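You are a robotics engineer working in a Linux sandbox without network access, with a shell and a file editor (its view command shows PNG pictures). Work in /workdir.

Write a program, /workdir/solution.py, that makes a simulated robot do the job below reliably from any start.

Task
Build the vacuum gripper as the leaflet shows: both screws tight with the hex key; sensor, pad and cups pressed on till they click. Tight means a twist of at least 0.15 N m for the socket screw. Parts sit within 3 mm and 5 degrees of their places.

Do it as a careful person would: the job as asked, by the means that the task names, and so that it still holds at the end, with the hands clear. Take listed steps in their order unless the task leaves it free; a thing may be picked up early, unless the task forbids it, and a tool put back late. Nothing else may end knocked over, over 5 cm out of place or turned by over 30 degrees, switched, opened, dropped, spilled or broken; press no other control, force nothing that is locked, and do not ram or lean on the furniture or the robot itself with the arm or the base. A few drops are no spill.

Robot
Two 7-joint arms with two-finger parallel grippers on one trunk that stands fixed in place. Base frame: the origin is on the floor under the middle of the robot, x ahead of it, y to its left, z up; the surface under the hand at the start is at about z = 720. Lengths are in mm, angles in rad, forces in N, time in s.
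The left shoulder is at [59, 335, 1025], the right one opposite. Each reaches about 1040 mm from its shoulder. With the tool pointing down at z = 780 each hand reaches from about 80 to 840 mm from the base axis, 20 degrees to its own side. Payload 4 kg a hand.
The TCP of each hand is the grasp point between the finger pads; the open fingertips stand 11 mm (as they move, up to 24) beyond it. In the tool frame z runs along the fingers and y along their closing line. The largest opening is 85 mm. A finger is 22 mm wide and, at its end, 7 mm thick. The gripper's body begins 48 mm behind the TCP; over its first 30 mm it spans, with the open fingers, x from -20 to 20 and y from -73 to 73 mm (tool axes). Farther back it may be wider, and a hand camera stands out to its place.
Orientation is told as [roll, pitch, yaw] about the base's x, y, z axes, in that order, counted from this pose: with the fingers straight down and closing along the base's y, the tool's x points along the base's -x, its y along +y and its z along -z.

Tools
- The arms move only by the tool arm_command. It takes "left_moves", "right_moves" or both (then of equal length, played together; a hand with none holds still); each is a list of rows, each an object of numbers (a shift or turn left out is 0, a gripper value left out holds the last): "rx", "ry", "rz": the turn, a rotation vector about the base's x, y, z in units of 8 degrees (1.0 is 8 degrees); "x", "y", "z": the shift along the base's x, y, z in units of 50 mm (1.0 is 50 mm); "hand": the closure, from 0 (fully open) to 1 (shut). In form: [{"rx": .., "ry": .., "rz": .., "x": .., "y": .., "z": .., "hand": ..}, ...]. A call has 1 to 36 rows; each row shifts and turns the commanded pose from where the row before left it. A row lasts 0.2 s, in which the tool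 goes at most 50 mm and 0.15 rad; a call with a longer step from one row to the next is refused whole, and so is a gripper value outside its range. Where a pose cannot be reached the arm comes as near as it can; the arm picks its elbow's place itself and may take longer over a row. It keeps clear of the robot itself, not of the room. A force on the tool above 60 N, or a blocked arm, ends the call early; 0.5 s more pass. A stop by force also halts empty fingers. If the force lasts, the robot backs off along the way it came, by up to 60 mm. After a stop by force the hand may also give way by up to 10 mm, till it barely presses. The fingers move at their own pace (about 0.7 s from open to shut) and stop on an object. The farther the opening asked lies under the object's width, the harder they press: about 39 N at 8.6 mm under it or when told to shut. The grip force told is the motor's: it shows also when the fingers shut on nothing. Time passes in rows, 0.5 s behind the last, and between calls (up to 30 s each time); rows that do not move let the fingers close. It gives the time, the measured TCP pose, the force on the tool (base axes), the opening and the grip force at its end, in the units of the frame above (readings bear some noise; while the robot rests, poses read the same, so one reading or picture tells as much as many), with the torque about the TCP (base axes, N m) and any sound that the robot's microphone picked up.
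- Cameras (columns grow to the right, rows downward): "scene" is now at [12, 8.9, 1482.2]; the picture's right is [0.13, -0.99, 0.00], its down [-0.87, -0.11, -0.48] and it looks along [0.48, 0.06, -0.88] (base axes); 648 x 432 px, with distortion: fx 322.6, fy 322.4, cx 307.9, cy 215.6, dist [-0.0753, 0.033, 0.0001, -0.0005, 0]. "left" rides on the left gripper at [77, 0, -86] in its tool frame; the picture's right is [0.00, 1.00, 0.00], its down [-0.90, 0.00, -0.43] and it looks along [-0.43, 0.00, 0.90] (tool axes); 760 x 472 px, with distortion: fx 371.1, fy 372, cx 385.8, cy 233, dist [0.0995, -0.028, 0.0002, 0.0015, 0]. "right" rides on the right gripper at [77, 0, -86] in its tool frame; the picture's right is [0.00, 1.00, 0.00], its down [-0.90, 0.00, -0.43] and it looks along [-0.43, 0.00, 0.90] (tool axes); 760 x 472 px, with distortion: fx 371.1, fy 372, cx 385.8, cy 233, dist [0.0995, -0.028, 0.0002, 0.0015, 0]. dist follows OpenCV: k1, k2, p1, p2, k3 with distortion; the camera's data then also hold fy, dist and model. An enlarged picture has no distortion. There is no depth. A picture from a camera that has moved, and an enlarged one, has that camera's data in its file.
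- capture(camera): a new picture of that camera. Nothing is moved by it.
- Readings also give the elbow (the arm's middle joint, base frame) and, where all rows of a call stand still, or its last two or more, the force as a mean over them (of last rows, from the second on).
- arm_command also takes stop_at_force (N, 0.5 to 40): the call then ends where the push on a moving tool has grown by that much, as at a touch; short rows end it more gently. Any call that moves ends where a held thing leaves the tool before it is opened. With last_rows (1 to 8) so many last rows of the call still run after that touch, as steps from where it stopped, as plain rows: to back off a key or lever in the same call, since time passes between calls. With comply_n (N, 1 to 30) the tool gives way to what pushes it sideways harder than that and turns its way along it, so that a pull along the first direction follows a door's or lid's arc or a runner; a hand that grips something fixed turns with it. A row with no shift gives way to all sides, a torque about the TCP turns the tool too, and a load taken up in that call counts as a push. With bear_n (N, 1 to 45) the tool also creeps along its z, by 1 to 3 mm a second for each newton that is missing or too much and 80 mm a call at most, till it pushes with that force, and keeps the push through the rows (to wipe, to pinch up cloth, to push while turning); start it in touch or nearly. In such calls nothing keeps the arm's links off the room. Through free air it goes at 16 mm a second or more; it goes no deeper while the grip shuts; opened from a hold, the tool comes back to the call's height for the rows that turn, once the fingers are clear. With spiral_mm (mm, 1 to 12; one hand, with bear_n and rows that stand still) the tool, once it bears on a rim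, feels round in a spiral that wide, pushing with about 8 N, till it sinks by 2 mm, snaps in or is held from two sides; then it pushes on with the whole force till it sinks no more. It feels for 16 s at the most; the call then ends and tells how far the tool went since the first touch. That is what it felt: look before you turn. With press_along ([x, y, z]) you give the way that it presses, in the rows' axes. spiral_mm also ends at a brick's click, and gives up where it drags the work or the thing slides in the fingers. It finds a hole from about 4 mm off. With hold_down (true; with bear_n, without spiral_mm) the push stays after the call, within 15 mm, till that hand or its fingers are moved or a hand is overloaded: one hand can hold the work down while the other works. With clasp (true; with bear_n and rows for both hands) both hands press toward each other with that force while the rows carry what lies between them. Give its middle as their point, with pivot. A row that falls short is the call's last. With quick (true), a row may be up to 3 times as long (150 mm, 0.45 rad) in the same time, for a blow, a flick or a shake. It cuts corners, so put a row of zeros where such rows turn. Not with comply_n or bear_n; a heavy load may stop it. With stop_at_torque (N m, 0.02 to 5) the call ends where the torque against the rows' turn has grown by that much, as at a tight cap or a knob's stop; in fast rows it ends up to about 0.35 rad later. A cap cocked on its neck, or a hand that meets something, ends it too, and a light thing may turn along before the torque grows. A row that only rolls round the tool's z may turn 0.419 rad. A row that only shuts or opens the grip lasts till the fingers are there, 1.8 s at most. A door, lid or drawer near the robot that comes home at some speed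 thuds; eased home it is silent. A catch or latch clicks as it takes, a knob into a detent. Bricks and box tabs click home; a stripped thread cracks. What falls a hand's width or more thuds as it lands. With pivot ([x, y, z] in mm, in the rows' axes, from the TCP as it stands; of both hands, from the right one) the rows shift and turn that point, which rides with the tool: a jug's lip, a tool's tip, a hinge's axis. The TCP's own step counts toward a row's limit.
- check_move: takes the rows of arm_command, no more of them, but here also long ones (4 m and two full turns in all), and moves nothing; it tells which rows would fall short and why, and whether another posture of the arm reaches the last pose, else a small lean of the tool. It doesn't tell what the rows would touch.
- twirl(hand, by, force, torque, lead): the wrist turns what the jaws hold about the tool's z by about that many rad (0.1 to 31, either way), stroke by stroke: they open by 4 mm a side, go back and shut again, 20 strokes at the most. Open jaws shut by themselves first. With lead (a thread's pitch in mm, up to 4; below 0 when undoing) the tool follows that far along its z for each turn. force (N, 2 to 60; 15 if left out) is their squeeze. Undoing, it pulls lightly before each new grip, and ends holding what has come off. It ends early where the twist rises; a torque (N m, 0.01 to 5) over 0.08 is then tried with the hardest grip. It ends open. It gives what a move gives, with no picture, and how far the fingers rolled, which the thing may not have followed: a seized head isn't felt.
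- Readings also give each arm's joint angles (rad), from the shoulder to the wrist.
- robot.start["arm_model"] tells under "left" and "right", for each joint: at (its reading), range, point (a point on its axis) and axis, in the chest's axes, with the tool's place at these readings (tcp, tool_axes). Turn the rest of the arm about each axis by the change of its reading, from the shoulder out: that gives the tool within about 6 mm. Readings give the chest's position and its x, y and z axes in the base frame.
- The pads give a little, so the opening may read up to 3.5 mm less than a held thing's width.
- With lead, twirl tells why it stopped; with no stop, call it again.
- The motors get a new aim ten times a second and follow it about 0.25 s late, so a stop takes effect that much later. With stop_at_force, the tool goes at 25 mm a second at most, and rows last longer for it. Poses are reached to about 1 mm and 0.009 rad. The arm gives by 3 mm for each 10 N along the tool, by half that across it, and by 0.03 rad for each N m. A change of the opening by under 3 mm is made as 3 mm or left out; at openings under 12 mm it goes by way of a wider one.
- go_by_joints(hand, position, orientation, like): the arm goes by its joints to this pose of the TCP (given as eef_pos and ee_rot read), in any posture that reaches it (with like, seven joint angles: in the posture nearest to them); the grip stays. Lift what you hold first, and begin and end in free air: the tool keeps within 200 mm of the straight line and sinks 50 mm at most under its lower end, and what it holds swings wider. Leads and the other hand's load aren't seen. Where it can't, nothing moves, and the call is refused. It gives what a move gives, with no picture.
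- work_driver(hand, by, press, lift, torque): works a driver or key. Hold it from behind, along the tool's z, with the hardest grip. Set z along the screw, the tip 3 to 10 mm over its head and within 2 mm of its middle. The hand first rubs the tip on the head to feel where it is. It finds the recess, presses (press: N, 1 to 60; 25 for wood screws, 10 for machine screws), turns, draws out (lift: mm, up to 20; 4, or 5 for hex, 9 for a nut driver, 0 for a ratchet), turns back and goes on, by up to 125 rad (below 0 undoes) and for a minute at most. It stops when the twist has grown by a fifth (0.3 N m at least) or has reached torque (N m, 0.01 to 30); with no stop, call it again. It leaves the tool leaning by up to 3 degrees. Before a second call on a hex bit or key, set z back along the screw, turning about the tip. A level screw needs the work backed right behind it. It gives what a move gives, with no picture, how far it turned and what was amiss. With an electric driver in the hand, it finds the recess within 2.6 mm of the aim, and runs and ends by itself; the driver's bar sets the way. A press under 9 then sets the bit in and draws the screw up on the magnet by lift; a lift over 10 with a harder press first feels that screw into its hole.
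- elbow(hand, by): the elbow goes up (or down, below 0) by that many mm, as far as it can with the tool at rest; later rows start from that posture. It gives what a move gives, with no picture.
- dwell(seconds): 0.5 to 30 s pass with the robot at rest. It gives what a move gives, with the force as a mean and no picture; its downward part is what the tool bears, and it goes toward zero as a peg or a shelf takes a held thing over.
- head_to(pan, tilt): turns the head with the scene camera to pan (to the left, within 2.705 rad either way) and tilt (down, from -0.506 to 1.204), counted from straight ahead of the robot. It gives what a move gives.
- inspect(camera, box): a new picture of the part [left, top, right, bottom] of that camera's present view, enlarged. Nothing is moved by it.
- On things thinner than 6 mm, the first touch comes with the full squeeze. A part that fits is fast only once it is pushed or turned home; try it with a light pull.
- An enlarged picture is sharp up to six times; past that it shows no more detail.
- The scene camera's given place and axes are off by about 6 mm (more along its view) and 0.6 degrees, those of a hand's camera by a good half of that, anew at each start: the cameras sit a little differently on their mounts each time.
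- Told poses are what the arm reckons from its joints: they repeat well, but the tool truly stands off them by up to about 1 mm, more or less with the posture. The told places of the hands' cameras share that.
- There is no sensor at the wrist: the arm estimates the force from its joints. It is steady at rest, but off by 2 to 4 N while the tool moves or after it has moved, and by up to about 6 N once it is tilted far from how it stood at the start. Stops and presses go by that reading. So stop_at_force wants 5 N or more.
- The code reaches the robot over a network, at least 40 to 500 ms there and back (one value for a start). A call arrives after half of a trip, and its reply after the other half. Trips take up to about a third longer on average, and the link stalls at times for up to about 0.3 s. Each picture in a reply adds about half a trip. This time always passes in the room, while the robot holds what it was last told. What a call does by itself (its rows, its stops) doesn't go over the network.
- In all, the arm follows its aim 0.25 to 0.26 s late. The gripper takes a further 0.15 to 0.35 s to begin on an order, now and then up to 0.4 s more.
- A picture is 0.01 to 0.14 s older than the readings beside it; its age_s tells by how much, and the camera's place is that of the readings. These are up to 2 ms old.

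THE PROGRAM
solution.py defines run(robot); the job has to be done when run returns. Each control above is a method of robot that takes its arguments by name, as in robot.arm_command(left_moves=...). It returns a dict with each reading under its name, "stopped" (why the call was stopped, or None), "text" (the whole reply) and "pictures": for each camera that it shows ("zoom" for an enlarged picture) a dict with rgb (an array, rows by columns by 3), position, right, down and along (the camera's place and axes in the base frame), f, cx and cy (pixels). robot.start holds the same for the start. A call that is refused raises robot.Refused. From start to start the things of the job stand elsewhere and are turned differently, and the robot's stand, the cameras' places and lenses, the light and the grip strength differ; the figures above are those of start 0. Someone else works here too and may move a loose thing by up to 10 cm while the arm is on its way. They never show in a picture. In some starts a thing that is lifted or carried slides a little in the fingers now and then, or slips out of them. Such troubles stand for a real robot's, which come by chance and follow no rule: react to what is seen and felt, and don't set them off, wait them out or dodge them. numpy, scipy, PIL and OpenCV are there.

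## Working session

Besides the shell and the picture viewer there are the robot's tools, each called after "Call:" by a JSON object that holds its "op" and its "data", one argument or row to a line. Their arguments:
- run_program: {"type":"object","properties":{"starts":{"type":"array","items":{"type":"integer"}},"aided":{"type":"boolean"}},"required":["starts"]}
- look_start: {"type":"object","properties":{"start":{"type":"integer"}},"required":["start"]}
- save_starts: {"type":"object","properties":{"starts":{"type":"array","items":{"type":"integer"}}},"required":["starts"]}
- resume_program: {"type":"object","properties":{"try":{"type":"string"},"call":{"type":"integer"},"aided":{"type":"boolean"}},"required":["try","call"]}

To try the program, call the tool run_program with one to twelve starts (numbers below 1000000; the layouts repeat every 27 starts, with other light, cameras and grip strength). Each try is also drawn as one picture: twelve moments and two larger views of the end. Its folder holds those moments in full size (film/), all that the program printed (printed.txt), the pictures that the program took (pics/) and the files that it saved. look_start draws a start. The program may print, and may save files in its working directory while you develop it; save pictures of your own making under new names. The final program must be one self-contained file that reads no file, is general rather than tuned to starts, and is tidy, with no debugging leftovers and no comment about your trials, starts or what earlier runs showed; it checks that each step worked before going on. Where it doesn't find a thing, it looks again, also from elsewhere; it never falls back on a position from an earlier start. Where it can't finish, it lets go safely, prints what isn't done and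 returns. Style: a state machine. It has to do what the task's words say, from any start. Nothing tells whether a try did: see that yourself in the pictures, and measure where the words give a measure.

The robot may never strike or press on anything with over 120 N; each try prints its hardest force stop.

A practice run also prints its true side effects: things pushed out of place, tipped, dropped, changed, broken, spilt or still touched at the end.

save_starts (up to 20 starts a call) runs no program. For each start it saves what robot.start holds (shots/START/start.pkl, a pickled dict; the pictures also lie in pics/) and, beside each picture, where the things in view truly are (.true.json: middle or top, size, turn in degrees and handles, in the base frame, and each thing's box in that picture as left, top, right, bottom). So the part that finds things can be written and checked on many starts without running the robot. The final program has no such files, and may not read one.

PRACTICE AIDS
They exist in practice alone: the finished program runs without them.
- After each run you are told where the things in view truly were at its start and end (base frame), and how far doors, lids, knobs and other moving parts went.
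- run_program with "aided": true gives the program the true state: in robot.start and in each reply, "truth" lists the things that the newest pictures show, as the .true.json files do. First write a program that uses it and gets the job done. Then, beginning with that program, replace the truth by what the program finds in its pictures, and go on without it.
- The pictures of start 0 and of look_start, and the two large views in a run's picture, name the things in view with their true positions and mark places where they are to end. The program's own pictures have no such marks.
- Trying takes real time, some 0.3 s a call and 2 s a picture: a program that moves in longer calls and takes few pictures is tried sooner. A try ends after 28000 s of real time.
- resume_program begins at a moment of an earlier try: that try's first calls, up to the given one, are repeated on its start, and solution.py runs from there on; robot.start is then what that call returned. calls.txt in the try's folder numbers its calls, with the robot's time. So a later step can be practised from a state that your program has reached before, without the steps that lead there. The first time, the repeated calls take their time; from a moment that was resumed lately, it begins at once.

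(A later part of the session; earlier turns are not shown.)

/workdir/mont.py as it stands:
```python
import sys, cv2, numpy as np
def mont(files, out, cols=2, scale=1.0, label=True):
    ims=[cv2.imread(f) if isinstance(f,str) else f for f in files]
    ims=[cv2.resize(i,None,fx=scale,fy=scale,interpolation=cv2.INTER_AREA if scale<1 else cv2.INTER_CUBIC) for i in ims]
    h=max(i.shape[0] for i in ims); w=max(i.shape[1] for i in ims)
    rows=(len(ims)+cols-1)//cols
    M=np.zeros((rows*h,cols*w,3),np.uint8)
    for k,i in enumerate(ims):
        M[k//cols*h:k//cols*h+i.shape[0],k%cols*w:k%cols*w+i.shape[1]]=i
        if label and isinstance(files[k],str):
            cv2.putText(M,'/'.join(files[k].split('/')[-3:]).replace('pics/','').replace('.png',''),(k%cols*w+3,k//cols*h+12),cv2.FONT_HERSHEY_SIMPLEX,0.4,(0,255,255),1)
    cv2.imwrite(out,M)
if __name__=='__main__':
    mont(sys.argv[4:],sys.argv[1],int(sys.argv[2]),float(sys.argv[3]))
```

View /workdir/v/a.png

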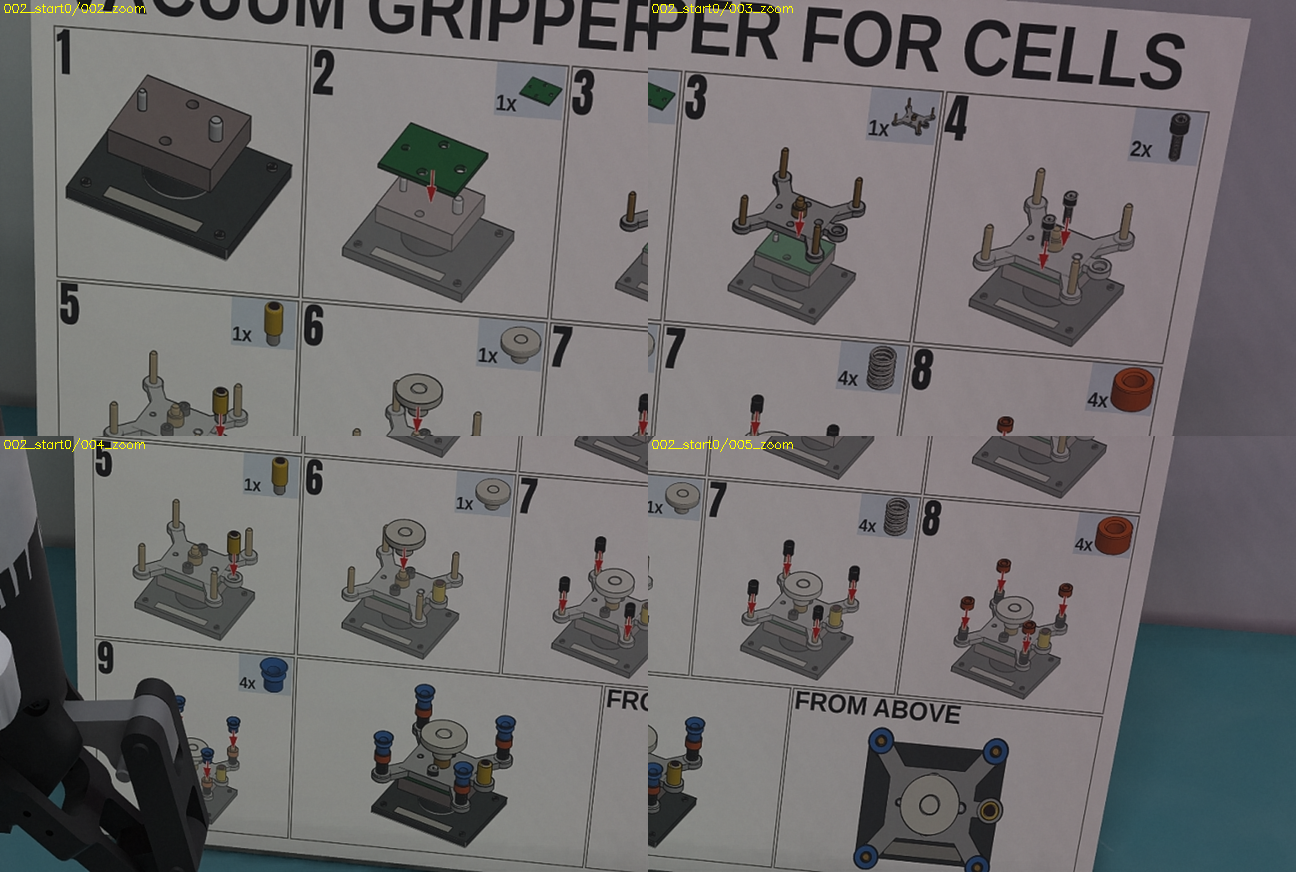

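View /workdir/v/b.png

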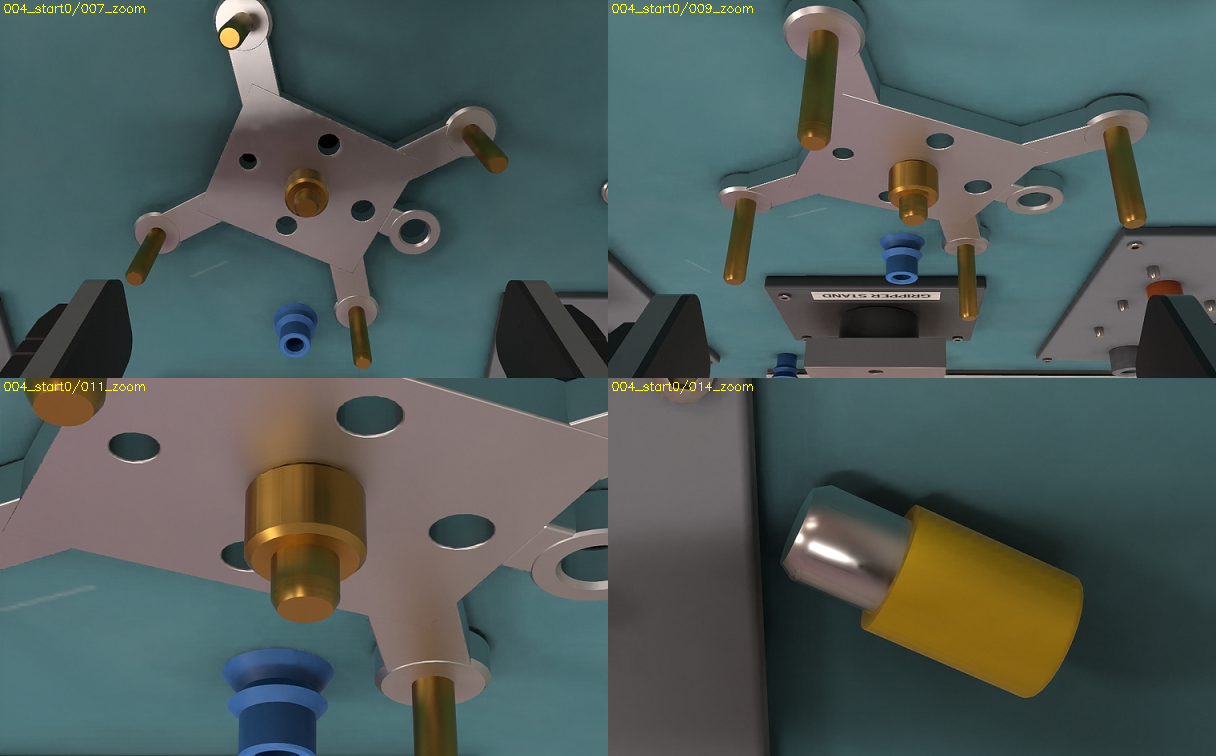

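```bash
cd /workdir; P=runs/004_start0/pics; ls $P/*zoom.png | tr '\n' ' ' | sed 's/runs.004_start0.pics.//g'; F=($(ls $P/*zoom.png)); python3 mont.py v/a.png 3 0.66 ${F[0]} ${F[1]} ${F[6]} ${F[7]} ${F[8]} ${F[9]} ${F[10]} ${F[11]} ${F[12]} ${F[13]}
```

```text
002_zoom.png 004_zoom.png 007_zoom.png 009_zoom.png 011_zoom.png 014_zoom.png 016_zoom.png 019_zoom.png 021_zoom.png 023_zoom.png 026_zoom.png 030_zoom.png 032_zoom.png 035_zoom.png 
```

View /workdir/v/a.png

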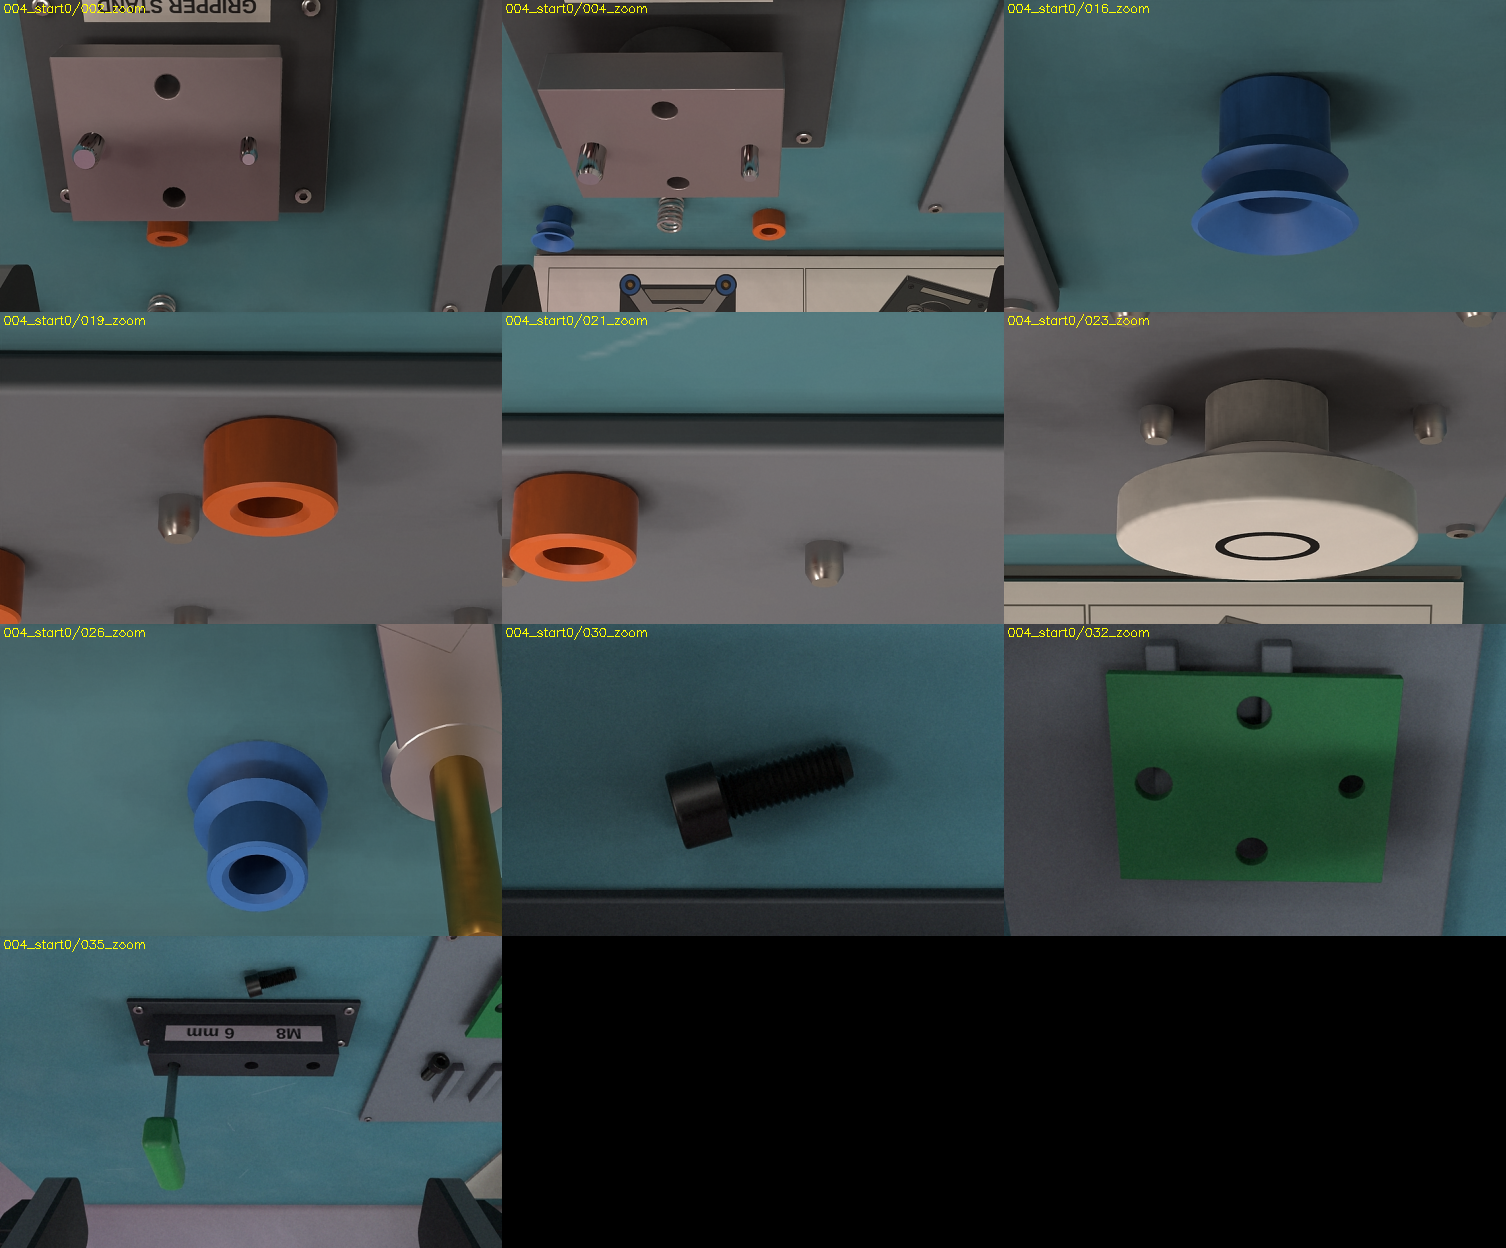

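```bash
cd /workdir
cat > lib0.py <<'EOF'
import numpy as np, time, pickle
from scipy.spatial.transform import Rotation as Rot
R0=np.diag([-1.,1,-1])
def rv(v): return Rot.from_rotvec(v).as_matrix()
def rot(yaw=0,pitch=0,roll=0):
    return rv([0,0,yaw])@rv([0,pitch,0])@rv([roll,0,0])@R0
def split(R,lo=-0.7):
    z=R[:,2]; ax=np.cross([0,0,-1.],z); s=np.linalg.norm(ax)
    sw=ax/s*np.arctan2(s,-z[2]) if s>1e-9 else np.zeros(3)
    T=rv(-sw)@R@R0
    return sw,(np.arctan2(T[1,0],T[0,0])-lo)%(2*np.pi)+lo
class B:
    def __init__(s,robot):
        s.r=robot; s.last=robot.start; s.st=dict(robot.start); s.shots=[]
    def upd(s,r):
        s.last=r; s.st.update(r); return r
    def pose(s,h):
        return np.array(s.st[h+'_eef_pos']), Rot.from_euler('xyz',s.st[h+'_ee_rot']).as_matrix()@R0
    def rows(s,h,p,R,v=40,w=0.13,hand=None):
        p0,Rc=s.pose(h)
        if R is None: R=Rc
        d=np.array(p)-p0; s0,t0=split(Rc); s1,t1=split(R)
        n=int(max(1,np.ceil(np.linalg.norm(d)/v),np.ceil(np.hypot(np.linalg.norm(s1-s0),t1-t0)*1.1/w)))
        rows=[]
        for i in range(1,n+1):
            Rn=rv(s0+(s1-s0)*i/n)@rot(t0+(t1-t0)*i/n)
            r=Rot.from_matrix(Rn@Rc.T).as_rotvec(); Rc=Rn
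            row={k:float(x) for k,x in zip(('x','y','z','rx','ry','rz'),[*(d/n/50),*(r/np.radians(8))])}
            if hand is not None: row['hand']=hand
            rows.append(row)
        return rows
    def go(s,h,p,R=None,v=40,w=0.14,hand=None,still=0,**kw):
        t=time.time()
        rows=s.rows(h,p,R,v,w,hand)+[{}]*still
        for i in range(0,len(rows),36):
            r=s.upd(s.r.arm_command(**{h+'_moves':rows[i:i+36]},**kw))
        q,Rq=s.pose(h)
        print('go',h,np.round(p,1),'err',np.round(q-p,1),None if R is None else np.round(Rot.from_matrix(Rq@R.T).as_rotvec(),3),'F',r[h+'_wrist_force'],'op',r[h+'_opening'],r['stopped'],'t',r['time_s'],'real %.1f'%(time.time()-t),r[h+'_joint angles'])
        return r
    def grip(s,h,c,n=1):
        r=s.upd(s.r.arm_command(**{h+'_moves':[{'hand':c}]*n}))
        print('grip',h,c,r[h+'_opening'],r[h+'_grip_force'],r[h+'_wrist_force'],r['time_s'])
        return r
    def zoom(s,h,mag,c=None,tag=''):
        w,hh=760/mag/2,472/mag/2
        cx,cy=(385,233) if c is None else c
        r=s.r.inspect(camera=h,box=[int(cx-w),int(cy-hh),int(cx+w),int(cy+hh)]) if mag>1 else s.r.capture(camera=h)
        p=dict(list(r['pictures'].values())[0]); p.update(hand=h,tag=tag,st={k:v for k,v in s.st.items() if k not in('pictures','arm_model','text')})
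        s.shots.append(p); return p
    def save(s): pickle.dump(s.shots,open('shots.pkl','wb'))
CAM=np.array([77.,0,-86]); AL=np.array([-0.43,0,0.9]); AL/=np.linalg.norm(AL)
def viewpose(target,yaw,pitch,dist):
    R=rot(yaw,pitch)
    return np.array(target)-R@(CAM+AL*dist),R
EOF
cat > solution.py <<'EOF'
import sys,os,time
sys.path.insert(0,'/workdir')
from lib0 import *
def run(robot):
    b=B(robot)
    def see(h,t,yaw,pitch,dist,mag,tag=''):
        p,R=viewpose(t,yaw,pitch,dist)
        b.go(h,p,R,still=2)
        b.zoom(h,mag,tag=tag)
    S=[642,-35,760]
    b.go('right',[450,-400,1000],rot())
    for yaw,pitch,d in ((0,0,220),(0,-0.45,220),(0,0.35,220),(1.57,0,220),(1.57,-0.4,220),(3.14,0,220),(4.71,0,220),(4.71,0.3,200)):
        see('left',S,yaw,pitch,d,2,'stand')
    for yaw,pitch,d in ((4.71,0,240),(3.14,0,240),(1.57,0,240),(0,0,240)):
        see('left',[477,-8,730],yaw,pitch,d,1.8,'plate')
    b.go('left',[450,400,1000],rot())
    for yaw,pitch,d in ((0,0,220),(0,-0.45,220),(0,0.35,220),(1.57,0,220),(1.57,-0.4,220),(3.14,0,220),(4.71,0,220),(4.71,0.3,200)):
        see('right',S,yaw,pitch,d,2,'stand')
    b.go('right',[500,-200,950],rot(1.57))
    b.go('right',[500,-200,950],rot(1.57,-1.57+0.445),still=2)
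    for yaw in (0,1.57):
        b.go('left',[500,100,1000],rot(yaw),still=2)
        for c in (0,0.5,0.8,1.0):
            b.grip('left',c,2)
            b.zoom('right',1.2,tag='hand')
    b.save()
    r=robot.check_move(left_moves=[{'x':20}]); print(r)
    r=robot.check_move(left_moves=[{'x':1}]); print(r)
    r=robot.check_move(left_moves=[{'rz':-20}]); print(r)
EOF
```

```text
(no output)
```

Call:
{"op": "run_program", "data": {
  "starts": [0]
}}

```text
start 0: the program ran to its end; ended at 82 s after 65 calls; force stops 0; side effects: none; picture: runs/005_start0/film.png
truly, at the start (base frame, mm): flange gasket middle [588.0, -221.0, 736.0], turned -91.0 degrees; gripper plate middle [477.0, -8.0, 741.0], turned 65.0 degrees; stem spring middle [499.0, 257.0, 728.0], turned 112.0 degrees; guide collar middle [550.0, 173.0, 731.0], turned 105.0 degrees; stem spring middle [665.0, 169.0, 734.0], turned 101.0 degrees; guide collar middle [702.0, -39.0, 729.0], turned -108.0 degrees; stem spring middle [480.0, 126.0, 728.0], turned -118.0 degrees; guide collar middle [767.0, 6.0, 725.0], turned -18.0 degrees; stem spring middle [750.0, -45.0, 728.0], turned -100.0 degrees; guide collar middle [596.0, 125.0, 731.0], turned 41.0 degrees; lifting pad middle [666.0, 230.0, 739.0], turned -60.0 degrees; cell sensor middle [568.0, 305.0, 728.0], turned 64.0 degrees; socket screw middle [667.0, -264.0, 731.0], turned 57.0 degrees; socket screw middle [579.0, -389.0, 725.0], turned 104.0 degrees; suction cup middle [761.0, -107.0, 729.0], turned 57.0 degrees; suction cup middle [679.0, 324.0, 729.0], turned 121.0 degrees
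truly, at the end (base frame, mm): flange gasket middle [588.0, -221.0, 736.0], turned -91.0 degrees; gripper plate middle [477.0, -8.0, 741.0], turned 65.0 degrees; stem spring middle [499.0, 257.0, 728.0], turned 112.0 degrees; guide collar middle [550.0, 173.0, 731.0], turned 105.0 degrees; stem spring middle [665.0, 169.0, 734.0], turned 101.0 degrees; guide collar middle [702.0, -39.0, 729.0], turned -108.0 degrees; stem spring middle [480.0, 126.0, 728.0], turned -118.0 degrees; guide collar middle [767.0, 6.0, 725.0], turned -18.0 degrees; stem spring middle [750.0, -45.0, 728.0], turned -100.0 degrees; guide collar middle [596.0, 125.0, 731.0], turned 41.0 degrees; lifting pad middle [666.0, 230.0, 739.0], turned -60.0 degrees; cell sensor middle [568.0, 305.0, 728.0], turned 64.0 degrees; socket screw middle [667.0, -264.0, 731.0], turned 57.0 degrees; socket screw middle [579.0, -389.0, 725.0], turned 104.0 degrees; suction cup middle [761.0, -107.0, 729.0], turned 57.0 degrees; suction cup middle [679.0, 324.0, 729.0], turned 121.0 degrees
4, 0.047, 0.682, 1.939, 2.677]
go right [642.  -52.8 872.5] err [ 3.2  8.4 -2.6] [-0.05   0.108 -0.827] F [0.3, -2.9, -0.6] op 85.0 None t 53.7 real 2.7 [0.202, 1.431, -1.834, 0.595, 1.625, 1.915, 3.06]
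go right [642.  -95.2 856.7] err [ 2.8 49.2 13. ] [-0.412  0.27  -0.777] F [0.6, -2.9, -0.6] op 85.0 None t 54.8 real 0.9 [0.182, 1.435, -1.84, 0.634, 1.616, 1.906, 3.06]
go right [659.8 -35.  872.5] err [-15.9 -11.3  -2.6] [-0.127  0.064 -2.368] F [0.6, -2.3, -1.2] op 85.0 None t 55.9 real 1.0 [0.178, 1.435, -1.84, 0.641, 1.614, 1.908, 3.063]
go right [642.  -17.2 872.5] err [  1.9 -29.   -2.8] [0.134 0.044 2.339] F [0.6, -2.3, -1.4] op 85.0 None t 57.0 real 1.1 [0.18, 1.435, -1.84, 0.641, 1.614, 1.908, 3.063]
go right [642.  -54.1 853. ] err [ 0.9  7.6 16.7] [-0.024 -0.312  2.324] F [-0.5, -1.7, -2.2] op 85.0 None t 58.1 real 1.2 [0.175, 1.45, -1.887, 0.668, 1.658, 1.922, 3.054]
go right [ 500 -200  950] err [107.1 116.5 -62.5] [-0.013  0.077 -0.613] F [1.4, -2.1, -0.8] op 85.0 None t 59.7 real 1.6 [0.049, 1.513, -2.07, 0.998, 1.728, 2.047, 3.056]
go right [ 500 -200  950] err [ 91.1 101.2 -53.6] [-0.955  0.387 -0.406] F [1.3, -1.3, -1.8] op 85.0 None t 60.8 real 1.6 [-0.058, 1.592, -2.224, 1.196, 1.712, 2.049, 3.063]
go left [ 500  100 1000] err [0.1 0.1 0.2] [ 0.003 -0.002 -0.004] F [1.1, -0.4, -0.6] op 85.0 None t 63.5 real 2.5 [-0.08, 0.71, -1.082, 1.351, 0.623, 1.44, 2.171]
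grip left 0 85.0 0.1 [1.1, -0.4, -0.5] 64.5
grip left 0.5 42.9 0.1 [1.2, -0.4, -0.4] 66.5
grip left 0.8 16.8 0.2 [1.2, -0.4, -0.5] 68.3
grip left 1.0 0.0 31.5 [1.2, -0.4, -0.4] 70.1
go left [ 500  100 1000] err [0.  0.2 0.4] [-0.002  0.002  0.003] F [0.6, 0.5, -0.4] op 0.0 None t 74.0 real 4.4 [0.077, 0.576, -0.695, 1.354, 0.365, 1.34, 0.796]
grip left 0 84.6 0.0 [0.7, 0.5, -0.4] 76.0
grip left 0.5 42.9 0.1 [0.7, 0.4, -0.4] 77.9
grip left 0.8 16.8 0.1 [0.8, 0.5, -0.4] 79.6
grip left 1.0 0.0 31.3 [0.7, 0.4, -0.4] 81.3
{'stopped': None, 'text': 'left hand would fall short: row 1 (row 1: joint 4 at its end (1 is at the shoulder); short by 801.0 mm and 0.0 rad; no clear posture reaches the last pose from here)', 'left hand would fall short': 'row 1 (row 1: joint 4 at its end (1 is at the shoulder); short by 801.0 mm and 0.0 rad; no clear posture reaches the last pose from here)', 'pictures': {}}
{'stopped': None, 'text': 'every row is in reach', 'every row is in reach': '', 'pictures': {}}
{'stopped': None, 'text': 'every row is in reach', 'every row is in reach': '', 'pictures': {}}
```

```bash
cd /workdir; grep '^go' runs/005_start0/printed.txt | head -19 | cut -c1-200 | sed 's/F \[[^]]*\] op 85.0 None//'; ls runs/005_start0
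```

```text
go right [ 450 -400 1000] err [-0.6  0.4 -0.4] [ 0.004 -0.002  0.   ]  t 1.6 real 1.2 [-1.0, 0.541, -1.255, 1.691, 0.529, 1.302, 2.782]
go left [624.2 -35.  872.5] err [-0.6  0.8 -0.5] [ 0.    -0.002  0.   ]  t 4.3 real 1.5 [0.405, 1.096, -0.59, 0.705, 0.522, 1.436, 2.365]
go left [577.  -35.  853.5] err [ 0.1 -0.1  0.5] [ 0.003 -0.    -0.001]  t 6.4 real 1.1 [0.585, 0.778, -0.304, 1.501, 0.846, 0.726, 1.766]
go left [663.8 -35.  871.8] err [-23.6   0.4  -5.9] [-0.005 -0.217  0.001]  t 9.0 real 1.4 [0.517, 1.356, -0.567, 0.059, 0.485, 1.847, 2.578]
go left [642.  -52.8 872.5] err [-0.4  0.3  0.1] [-0.002  0.004 -0.001]  t 12.9 real 2.0 [0.517, 1.162, -0.312, 0.471, 0.283, 1.531, 0.916]
go left [642.  -95.2 856.7] err [-1.7 31.  11.5] [-0.297 -0.002 -0.001]  t 14.6 real 0.9 [0.628, 1.351, -0.236, 0.04, 0.319, 1.81, 0.953]
go left [659.8 -35.  872.5] err [ 0.2 -0.1 -0.3] [-0.002  0.002  0.003]  t 18.5 real 2.0 [0.538, 1.175, -0.031, 0.414, 0.026, 1.553, -0.552]
go left [642.  -17.2 872.5] err [-0.4  0.4 -0.1] [ 0.002 -0.    -0.003]  t 22.4 real 1.9 [0.593, 1.058, 0.197, 0.675, -0.173, 1.421, -2.035]
go left [642.  -54.1 853. ] err [-2.4 13.   5.6] [-0.097 -0.005 -0.001]  t 24.5 real 1.2 [0.648, 1.363, 0.305, 0.037, -0.131, 1.855, -2.164]
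go left [477.1  18.5 860.6] err [-0.5  0.3 -0.4] [-0.002 -0.003  0.   ]  t 27.6 real 1.9 [0.78, 0.681, 0.234, 1.522, -0.18, 0.956, -2.063]
go left [503.5  -8.  860.6] err [ 0.9 -0.8 -0.6] [ 0.005 -0.004  0.001]  t 31.5 real 2.1 [0.567, 0.766, -0.157, 1.347, 0.133, 1.038, -0.749]
go left [477.  -34.5 860.6] err [ 0.3 -0.3 -0.3] [ 0.007  0.001 -0.003]  t 35.4 real 2.7 [0.422, 0.829, -0.564, 1.347, 0.461, 1.101, 0.525]
go left [450.5  -8.  860.6] err [-0.8  0.4 -0.8] [-0.     0.003  0.002]  t 39.3 real 2.4 [0.206, 0.888, -0.948, 1.504, 0.759, 1.15, 1.841]
go left [ 450  400 1000] err [-0.3  0.9  0.6] [-0.005 -0.     0.002]  t 42.4 real 1.7 [-1.023, 0.595, -1.337, 1.684, 0.59, 1.344, 2.723]
go right [624.2 -35.  872.5] err [-0.2 -0.6 -0.2] [-0.003 -0.     0.002]  t 45.7 real 1.8 [0.183, 1.068, -0.855, 0.93, 0.74, 1.4, 2.297]
go right [577.  -35.  853.5] err [0.6 0.  0.1] [0.005 0.003 0.   ]  t 47.8 real 1.1 [0.281, 0.763, -0.602, 1.669, 1.126, 0.754, 1.627]
go right [663.8 -35.  871.8] err [-15.4   0.   -2.6] [ 0.004 -0.126  0.006]  t 50.5 real 1.5 [0.41, 1.368, -0.794, 0.047, 0.682, 1.939, 2.677]
go right [642.  -52.8 872.5] err [ 3.2  8.4 -2.6] [-0.05   0.108 -0.827]  t 53.7 real 2.7 [0.202, 1.431, -1.834, 0.595, 1.625, 1.915, 3.06]
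go right [642.  -95.2 856.7] err [ 2.8 49.2 13. ] [-0.412  0.27  -0.777]  t 54.8 real 0.9 [0.182, 1.435, -1.84, 0.634, 1.616, 1.906, 3.06]
calls.txt
film
film.png
pics
printed.txt
shots.pkl
solution.py
```

```bash
cd /workdir
python3 - <<'EOF'
import re
s=open('/workdir/lib0.py').read()
s=s.replace("s0,t0=split(Rc); s1,t1=split(R)","lo=-0.7 if h=='left' else -5.58; s0,t0=split(Rc,lo); s1,t1=split(R,lo)")
open('/workdir/lib0.py','w').write(s)
EOF
cat > solution.py <<'EOF'
import sys,os,time
sys.path.insert(0,'/workdir')
from lib0 import *
def run(robot):
    b=B(robot)
    def see(h,t,yaw,pitch,dist,mag,tag=''):
        p,R=viewpose(t,yaw,pitch,dist)
        b.go(h,p,R,still=2)
        b.zoom(h,mag,tag=tag)
    S=[642,-35,760]
    b.go('left',[450,400,1000],rot())
    for yaw,pitch,d in ((0,0,220),(0,-0.45,220),(-1.57,0,220),(-3.14,0,220),(-3.14,0.4,200),(-4.71,0,220),(-4.71,-0.3,220)):
        see('right',S,yaw,pitch,d,2,'stand')
    see('right',[620,-400,780],-4.71,0,300,1.8,'rack')
    see('right',[620,-400,780],-3.14,0.2,300,1.8,'rack')
    see('right',[620,-400,780],-1.57,0,300,1.8,'rack')
    see('right',[630,-220,730],-1.57,0,280,1.3,'rtray')
    see('right',[630,-220,730],-3.14,0.2,280,1.3,'rtray')
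    see('right',[630,-220,730],0,-0.3,280,1.3,'rtray')
    b.go('right',[500,-220,1000],rot(-1.57))
    b.go('right',[480,-120,960],rot(-1.57,1.57-0.445+0.445),still=2)
    for yaw in (0,1.57):
        b.go('left',[480,100,990],rot(yaw),still=2)
        for c in (0,0.5,0.8,1.0):
            b.grip('left',c,2)
            b.zoom('right',1,tag='hand')
            if yaw==0: b.zoom('left',1,tag='own')
    b.go('right',[450,-350,1000],rot(-1.57))
    b.grip('left',0)
    see('left',[630,190,730],1.57,0,300,1.2,'ltray')
    see('left',[630,190,730],3.14,0.3,300,1.2,'ltray')
    see('left',[499,257,728],3.14,0.6,180,6,'spring')
    see('left',[499,257,728],3.14,0,180,6,'spring')
    see('left',[499,257,728],1.57,-0.6,180,6,'spring')
    see('left',[666,230,739],4.71,-0.75,220,4,'pad')
    see('left',[679,324,729],4.71,-0.75,200,6,'cup')
    see('left',[568,305,728],4.71,-0.4,180,5,'sensor')
    b.save()
EOF
```

```text
(no output)
```

Call:
{"op": "run_program", "data": {
  "starts": [0]
}}

```text
start 0: the program ran to its end; ended at 110 s after 69 calls; force stops 0; side effects: none; picture: runs/006_start0/film.png
truly, at the start (base frame, mm): flange gasket middle [588.0, -221.0, 736.0], turned -91.0 degrees; gripper plate middle [477.0, -8.0, 741.0], turned 65.0 degrees; stem spring middle [499.0, 257.0, 728.0], turned 112.0 degrees; guide collar middle [550.0, 173.0, 731.0], turned 105.0 degrees; stem spring middle [665.0, 169.0, 734.0], turned 101.0 degrees; guide collar middle [702.0, -39.0, 729.0], turned -108.0 degrees; stem spring middle [480.0, 126.0, 728.0], turned -118.0 degrees; guide collar middle [767.0, 6.0, 725.0], turned -18.0 degrees; stem spring middle [750.0, -45.0, 728.0], turned -100.0 degrees; guide collar middle [596.0, 125.0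, 731.0], turned 41.0 degrees; lifting pad middle [666.0, 230.0, 739.0], turned -60.0 degrees; cell sensor middle [568.0, 305.0, 728.0], turned 64.0 degrees; socket screw middle [667.0, -264.0, 731.0], turned 57.0 degrees; socket screw middle [579.0, -389.0, 725.0], turned 104.0 degrees; suction cup middle [761.0, -107.0, 729.0], turned 57.0 degrees; suction cup middle [679.0, 324.0, 729.0], turned 121.0 degrees
truly, at the end (base frame, mm): flange gasket middle [588.0, -221.0, 736.0], turned -91.0 degrees; gripper plate middle [477.0, -8.0, 741.0], turned 65.0 degrees; stem spring middle [499.0, 257.0, 728.0], turned 112.0 degrees; guide collar middle [550.0, 173.0, 731.0], turned 105.0 degrees; stem spring middle [665.0, 169.0, 734.0], turned 101.0 degrees; guide collar middle [702.0, -39.0, 729.0], turned -108.0 degrees; stem spring middle [480.0, 126.0, 728.0], turned -118.0 degrees; guide collar middle [767.0, 6.0, 725.0], turned -18.0 degrees; stem spring middle [750.0, -45.0, 728.0], turned -100.0 degrees; guide collar middle [596.0, 125.0, 731.0], turned 41.0 degrees; lifting pad middle [666.0, 230.0, 739.0], turned -60.0 degrees; cell sensor middle [568.0, 305.0, 728.0], turned 64.0 degrees; socket screw middle [667.0, -264.0, 731.0], turned 57.0 degrees; socket screw middle [579.0, -389.0, 725.0], turned 104.0 degrees; suction cup middle [761.0, -107.0, 729.0], turned 57.0 degrees; suction cup middle [679.0, 324.0, 729.0], turned 121.0 degrees
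 -0.3  0.4] [ 0.002  0.002 -0.   ] F [1.2, -0.7, -0.3] op 85.0 None t 55.6 real 2.8 [0.026, 0.574, -0.796, 1.438, 0.414, 1.306, 2.292]
grip left 0 85.0 0.1 [1.3, -0.7, -0.4] 56.7
grip left 0.5 42.9 0.1 [1.2, -0.8, -0.3] 58.9
grip left 0.8 16.8 0.0 [1.3, -0.8, -0.2] 60.8
grip left 1.0 0.0 31.2 [1.2, -0.8, -0.3] 62.9
go left [480 100 990] err [ 0.8 -0.1  0. ] [ 0.002 -0.     0.001] F [3.4, -0.7, -1.8] op 0.0 None t 67.1 real 4.9 [0.237, 0.487, -0.41, 1.447, 0.199, 1.25, 0.902]
grip left 0 85.0 0.0 [3.5, -0.8, -1.9] 69.1
grip left 0.5 42.5 0.1 [3.4, -0.7, -1.9] 71.2
grip left 0.8 17.6 0.0 [3.4, -0.7, -1.9] 72.9
grip left 1.0 0.0 31.5 [3.4, -0.8, -1.8] 74.6
go right [ 450 -350 1000] err [ 0.  -1.1 -1.2] [ 0.004 -0.004 -0.001] F [1.2, -1.4, -1.9] op 85.0 None t 78.1 real 4.0 [-0.733, 0.377, -0.92, 1.714, 0.316, 1.204, 1.306]
grip left 0 85.0 0.0 [2.2, -0.2, -1.2] 80.0
go left [630.  137.7 914.7] err [-0.6  0.7 -0.2] [ 0.002 -0.     0.001] F [1.5, -0.3, -0.4] op 85.0 None t 82.0 real 2.0 [0.168, 0.827, -0.347, 1.07, 0.267, 1.285, 1.086]
go left [625.4 190.  921.9] err [-0.1 -0.4  1.1] [ 0.002 -0.002  0.001] F [3.4, -0.7, -1.7] op 85.0 None t 86.0 real 3.3 [0.337, 0.562, 0.08, 1.553, 0.058, 0.738, -0.311]
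go left [456.3 257.1 791.4] err [ 1.2 -0.4 -0.1] [-0.002  0.003 -0.003] F [3.0, 0.9, -1.0] op 85.0 None t 92.2 real 6.0 [-0.494, 1.408, -1.48, 2.527, 2.084, 1.658, -2.047]
go left [499.6 257.  804.4] err [-1.5  0.6 -0.6] [-0.002 -0.004  0.001] F [0.6, 0.2, 0.4] op 85.0 None t 94.5 real 2.4 [-0.557, 1.388, -1.614, 1.819, 1.386, 1.566, -1.265]
go left [499.  213.4 790.7] err [ 0.4 -1.3  0.8] [-0.001 -0.005 -0.006] F [3.8, -0.2, -0.4] op 85.0 None t 98.6 real 4.2 [0.035, 1.236, -1.119, 1.541, 1.283, 1.747, 0.147]
go left [666.2 319.7 809.2] err [-26.5 -29.5   7.5] [ 0.251 -0.348 -0.481] F [0.3, -0.5, -1.8] op 85.0 stopped in row 24 (left hand): the arm was blocked (upper arm on something outside); the commanded pose is now the measured one t 105.2 real 7.4 [-0.66, 1.257, -1.185, 1.258, 0.66, 1.124, -1.293]
go left [679.2 395.1 791.8] err [-24.3 -83.1  26.1] [ 0.187 -0.265 -0.337] F [0.7, -0.7, 0.7] op 85.0 stopped in row 4 (left hand): the arm was blocked (upper arm on something outside); the commanded pose is now the measured one t 107.6 real 2.4 [-0.66, 1.25, -1.08, 1.154, 0.48, 1.148, -1.274]
go left [568.1 335.3 798.1] err [-0.2  0.5 -0.1] [ 0.001 -0.002  0.003] F [0.1, 1.7, -0.4] op 85.0 None t 109.7 real 2.0 [-0.728, 1.04, -0.904, 1.545, 0.45, 0.901, -1.738]
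```

```bash
cd /workdir; python3 - <<'EOF'
import pickle,cv2,numpy as np
from mont import mont
S=pickle.load(open('runs/006_start0/shots.pkl','rb'))
for i,s in enumerate(S): print(i,s['tag'],s['hand'],s['st']['left_elbow'],s['st']['right_elbow'],s['st']['left_opening'])
mont([S[i]['rgb'][...,::-1] for i in (13,19,21,24,14,18)],'v/a.png',2,0.9)
EOF
ls runs/006_start0/film
```

```text
0 stand right [157.8, 441.1, 1419.0] [423.0, -271.9, 1230.1] 85.0
1 stand right [157.8, 441.1, 1419.0] [340.2, -257.0, 1330.0] 85.0
2 stand right [157.8, 441.1, 1419.0] [406.0, -219.9, 1236.8] 85.0
3 stand right [157.8, 441.1, 1419.0] [400.0, -201.9, 1238.0] 85.0
4 stand right [157.8, 441.1, 1419.0] [305.1, -187.1, 1335.9] 85.0
5 stand right [157.8, 441.1, 1419.0] [367.1, -175.0, 1267.0] 85.0
6 stand right [157.8, 441.1, 1419.0] [372.1, -263.1, 1298.9] 85.0
7 rack right [157.8, 441.1, 1419.0] [324.0, -382.1, 1348.0] 85.0
8 rack right [157.8, 441.1, 1419.0] [275.0, -405.0, 1379.0] 85.0
9 rack right [157.8, 441.1, 1419.0] [323.8, -433.1, 1336.2] 85.0
10 rtray right [157.8, 441.1, 1419.0] [380.2, -342.0, 1298.0] 85.0
11 rtray right [157.8, 441.1, 1419.0] [319.9, -317.1, 1356.0] 85.0
12 rtray right [157.8, 441.1, 1419.0] [297.0, -422.9, 1360.1] 85.0
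13 hand right [284.9, 331.8, 1381.0] [300.0, -676.1, 1032.1] 85.0
14 own left [284.9, 331.8, 1381.0] [300.0, -676.1, 1032.1] 85.0
15 hand right [284.9, 331.8, 1381.0] [300.0, -676.1, 1032.1] 42.9
16 own left [284.9, 331.8, 1381.0] [300.0, -676.1, 1032.1] 42.9
17 hand right [284.9, 331.8, 1381.0] [300.0, -676.1, 1032.1] 16.8
18 own left [284.9, 331.8, 1381.0] [300.0, -676.1, 1032.1] 16.8
19 hand right [284.9, 331.8, 1381.0] [300.0, -676.1, 1032.1] 0.0
20 own left [284.9, 331.8, 1381.0] [300.0, -676.1, 1032.1] 0.0
21 hand right [250.1, 289.8, 1398.0] [300.0, -676.1, 1032.1] 85.0
22 hand right [250.1, 289.8, 1398.0] [300.0, -676.1, 1032.1] 42.5
23 hand right [250.1, 289.8, 1398.0] [300.0, -676.1, 1032.1] 17.6
24 hand right [250.1, 289.8, 1398.0] [300.0, -676.1, 1032.1] 0.0
25 ltray left [364.9, 283.9, 1311.1] [167.0, -436.1, 1417.8] 85.0
26 ltray left [274.0, 261.1, 1381.0] [167.0, -436.1, 1417.8] 85.0
27 spring left [418.8, 536.1, 1099.1] [167.0, -436.1, 1417.8] 85.0
28 spring left [404.0, 558.1, 1108.1] [167.0, -436.1, 1417.8] 85.0
29 spring left [455.9, 325.1, 1168.9] [167.0, -436.1, 1417.8] 85.0
30 pad left [369.0, 580.7, 1161.0] [167.0, -436.1, 1417.8] 85.0
31 cup left [368.9, 579.8, 1162.8] [167.0, -436.1, 1417.8] 85.0
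32 sensor left [324.2, 576.1, 1242.1] [167.0, -436.1, 1417.8] 85.0
00_0s.png
01_14s.png
02_20s.png
03_33s.png
04_40s.png
05_53s.png
06_59s.png
07_73s.png
08_78s.png
09_92s.png
10_99s.png
11_110s.png
```

View /workdir/v/a.png

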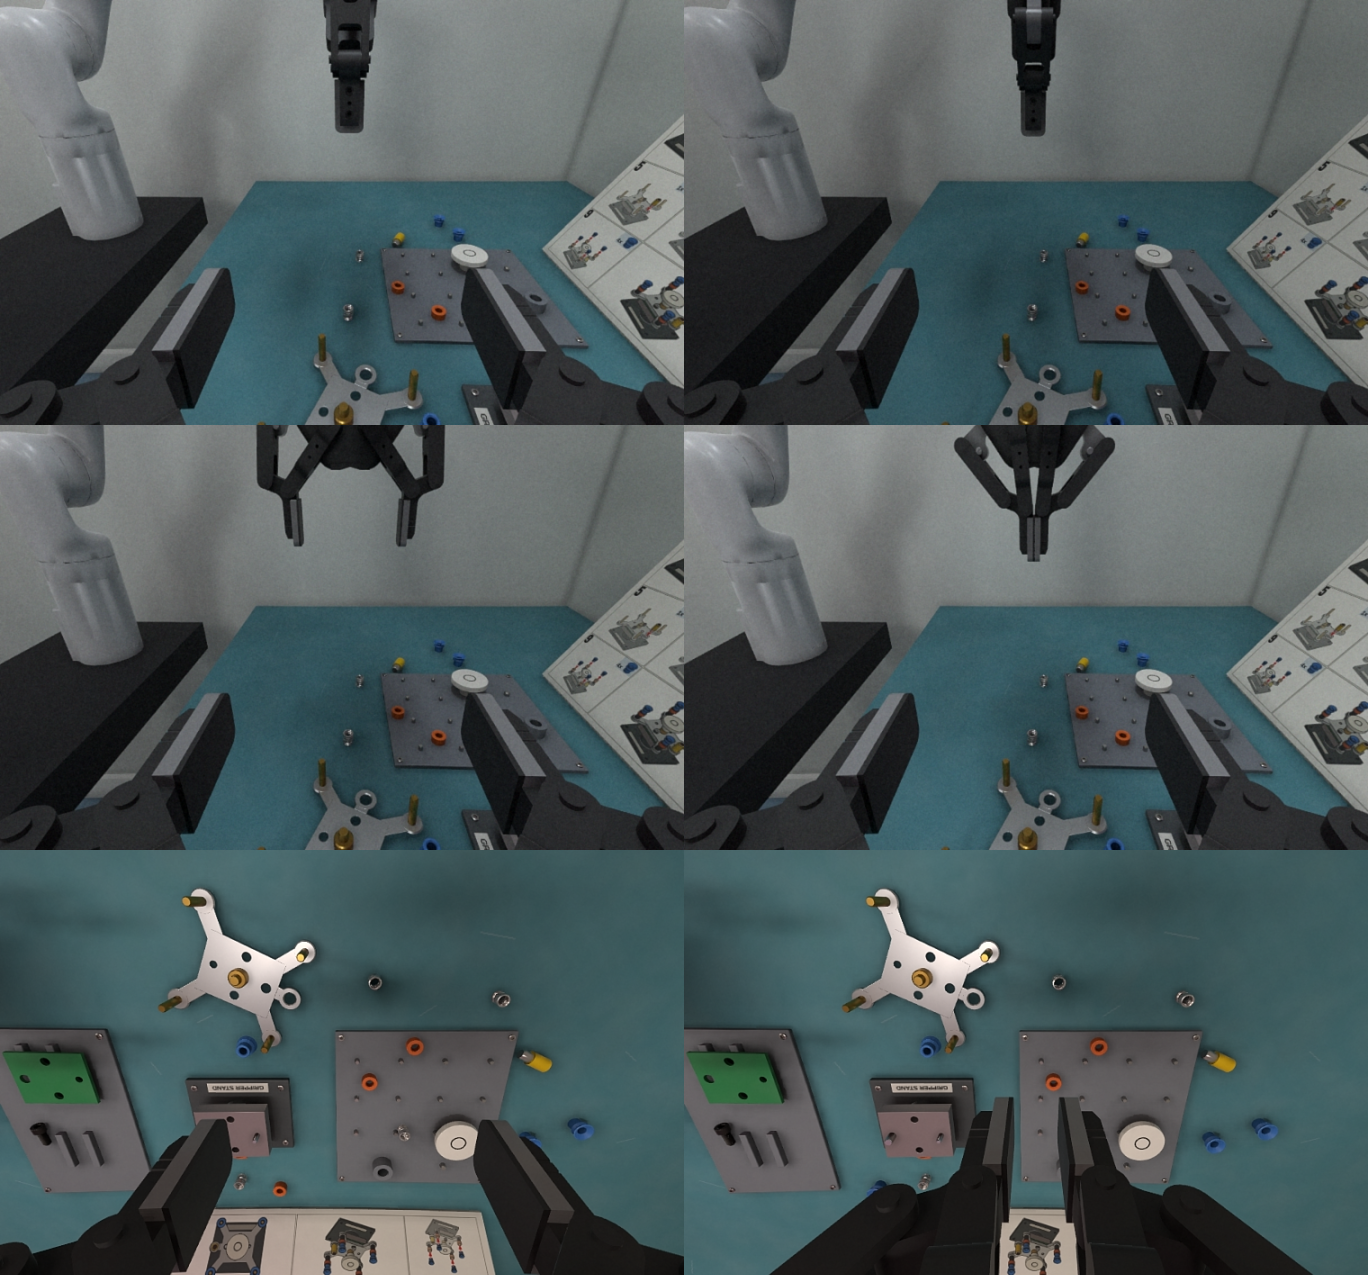

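```bash
cd /workdir
cat > meas.py <<'EOF'
import numpy as np, cv2, pickle
from scipy.spatial.transform import Rotation as Rot
from scipy.optimize import least_squares
def rv(v): return Rot.from_rotvec(v).as_matrix()
class View:
    def __init__(s,p,cal=np.zeros(6)):
        s.p=p; rgb=p['rgb']; s.f=p['f']; s.c=np.array([p['cx'],p['cy']])
        if 'dist' in p:
            K=np.array([[p['f'],0,p['cx']],[0,p['fy'],p['cy']],[0,0,1]]); K2=K.copy(); K2[1,1]=p['f']
            rgb=cv2.undistort(rgb,K,np.array(p['dist']),None,K2)
        s.rgb=rgb; s.pos0=np.array(p['position']); s.R0=np.array([p['right'],p['down'],p['along']]).T
        s.log=cv2.GaussianBlur(np.sqrt(rgb.astype(np.float32)+4),(0,0),0.8)
        s.set(cal)
    def set(s,cal):
        s.pos=s.pos0+s.R0@cal[:3]; s.R=s.R0@rv(cal[3:]/200)
    def project(s,P):
        c=(np.asarray(P)-s.pos)@s.R
        return c[...,:2]/c[...,2:]*s.f+s.c
    def rays(s,uv):
        uv=np.asarray(uv,float); d=np.concatenate([(uv-s.c)/s.f,np.ones(uv.shape[:-1]+(1,))],-1)@s.R.T
        return d/np.linalg.norm(d,axis=-1,keepdims=True)
    def on(s,uv,z):
        d=s.rays(uv); return s.pos+d*((z-s.pos[2])/d[...,2:])
    def rect(s,c,half,z,res,yaw=0):
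        g=np.arange(-half,half,res); a,b=np.meshgrid(-g,-g,indexing='ij')
        P=np.stack([a,b,0*a],-1)@rv([0,0,yaw]).T+[c[0],c[1],z]
        uv=s.project(P).astype(np.float32)
        return cv2.remap(s.rgb,uv[...,0],uv[...,1],cv2.INTER_LINEAR)
def sift_ba(views):
    sift=cv2.SIFT_create(contrastThreshold=0.01); ks=[sift.detectAndCompute(cv2.cvtColor(v.rgb,cv2.COLOR_RGB2GRAY),None) for v in views]
    pairs=[]
    for i in range(len(views)):
        for j in range(i):
            m=[a for a,b in cv2.BFMatcher().knnMatch(ks[i][1],ks[j][1],k=2) if a.distance<0.75*b.distance]
            if not m: continue
            a=np.array([ks[i][0][x.queryIdx].pt for x in m]); b=np.array([ks[j][0][x.trainIdx].pt for x in m])
            ok=np.linalg.norm(views[i].on(a,735)-views[j].on(b,735),axis=1)<45
            pairs.append((i,j,a[ok],b[ok]))
    return pairs
EOF
python3 - <<'EOF'
from meas import *
from mont import mont
A=pickle.load(open('runs/005_start0/shots.pkl','rb')); B=pickle.load(open('runs/006_start0/shots.pkl','rb'))
def grid(im,c,half,res,step=10):
    im=im[...,::-1].copy(); n=im.shape[0]
    for k in range(-int(half//step),int(half//step)+1):
        p=int(round((half-k*step)/res))
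        cv2.line(im,(p,0),(p,6),(0,255,255)); cv2.line(im,(0,p),(6,p),(0,255,255))
        if k%2==0:
            cv2.putText(im,str(int(c[1]+k*step)),(p-10,18),0,0.35,(0,255,255)); cv2.putText(im,str(int(c[0]+k*step)),(8,p+3),0,0.35,(0,255,255))
    return im
ims=[]
for z in (728,760,768):
    a=View(A[0]).rect((640,-35),70,z,0.3); b=View(A[5]).rect((640,-35),70,z,0.3)
    ims.append(grid((a//2+b//2),(640,-35),70,0.3))
for i in (8,9,11):
    ims.append(grid(View(A[i]).rect((477,-8),95,726,0.407),(477,-8),95,0.407))
mont(ims,'v/a.png',3,1)
EOF
```

```text
(no output)
```

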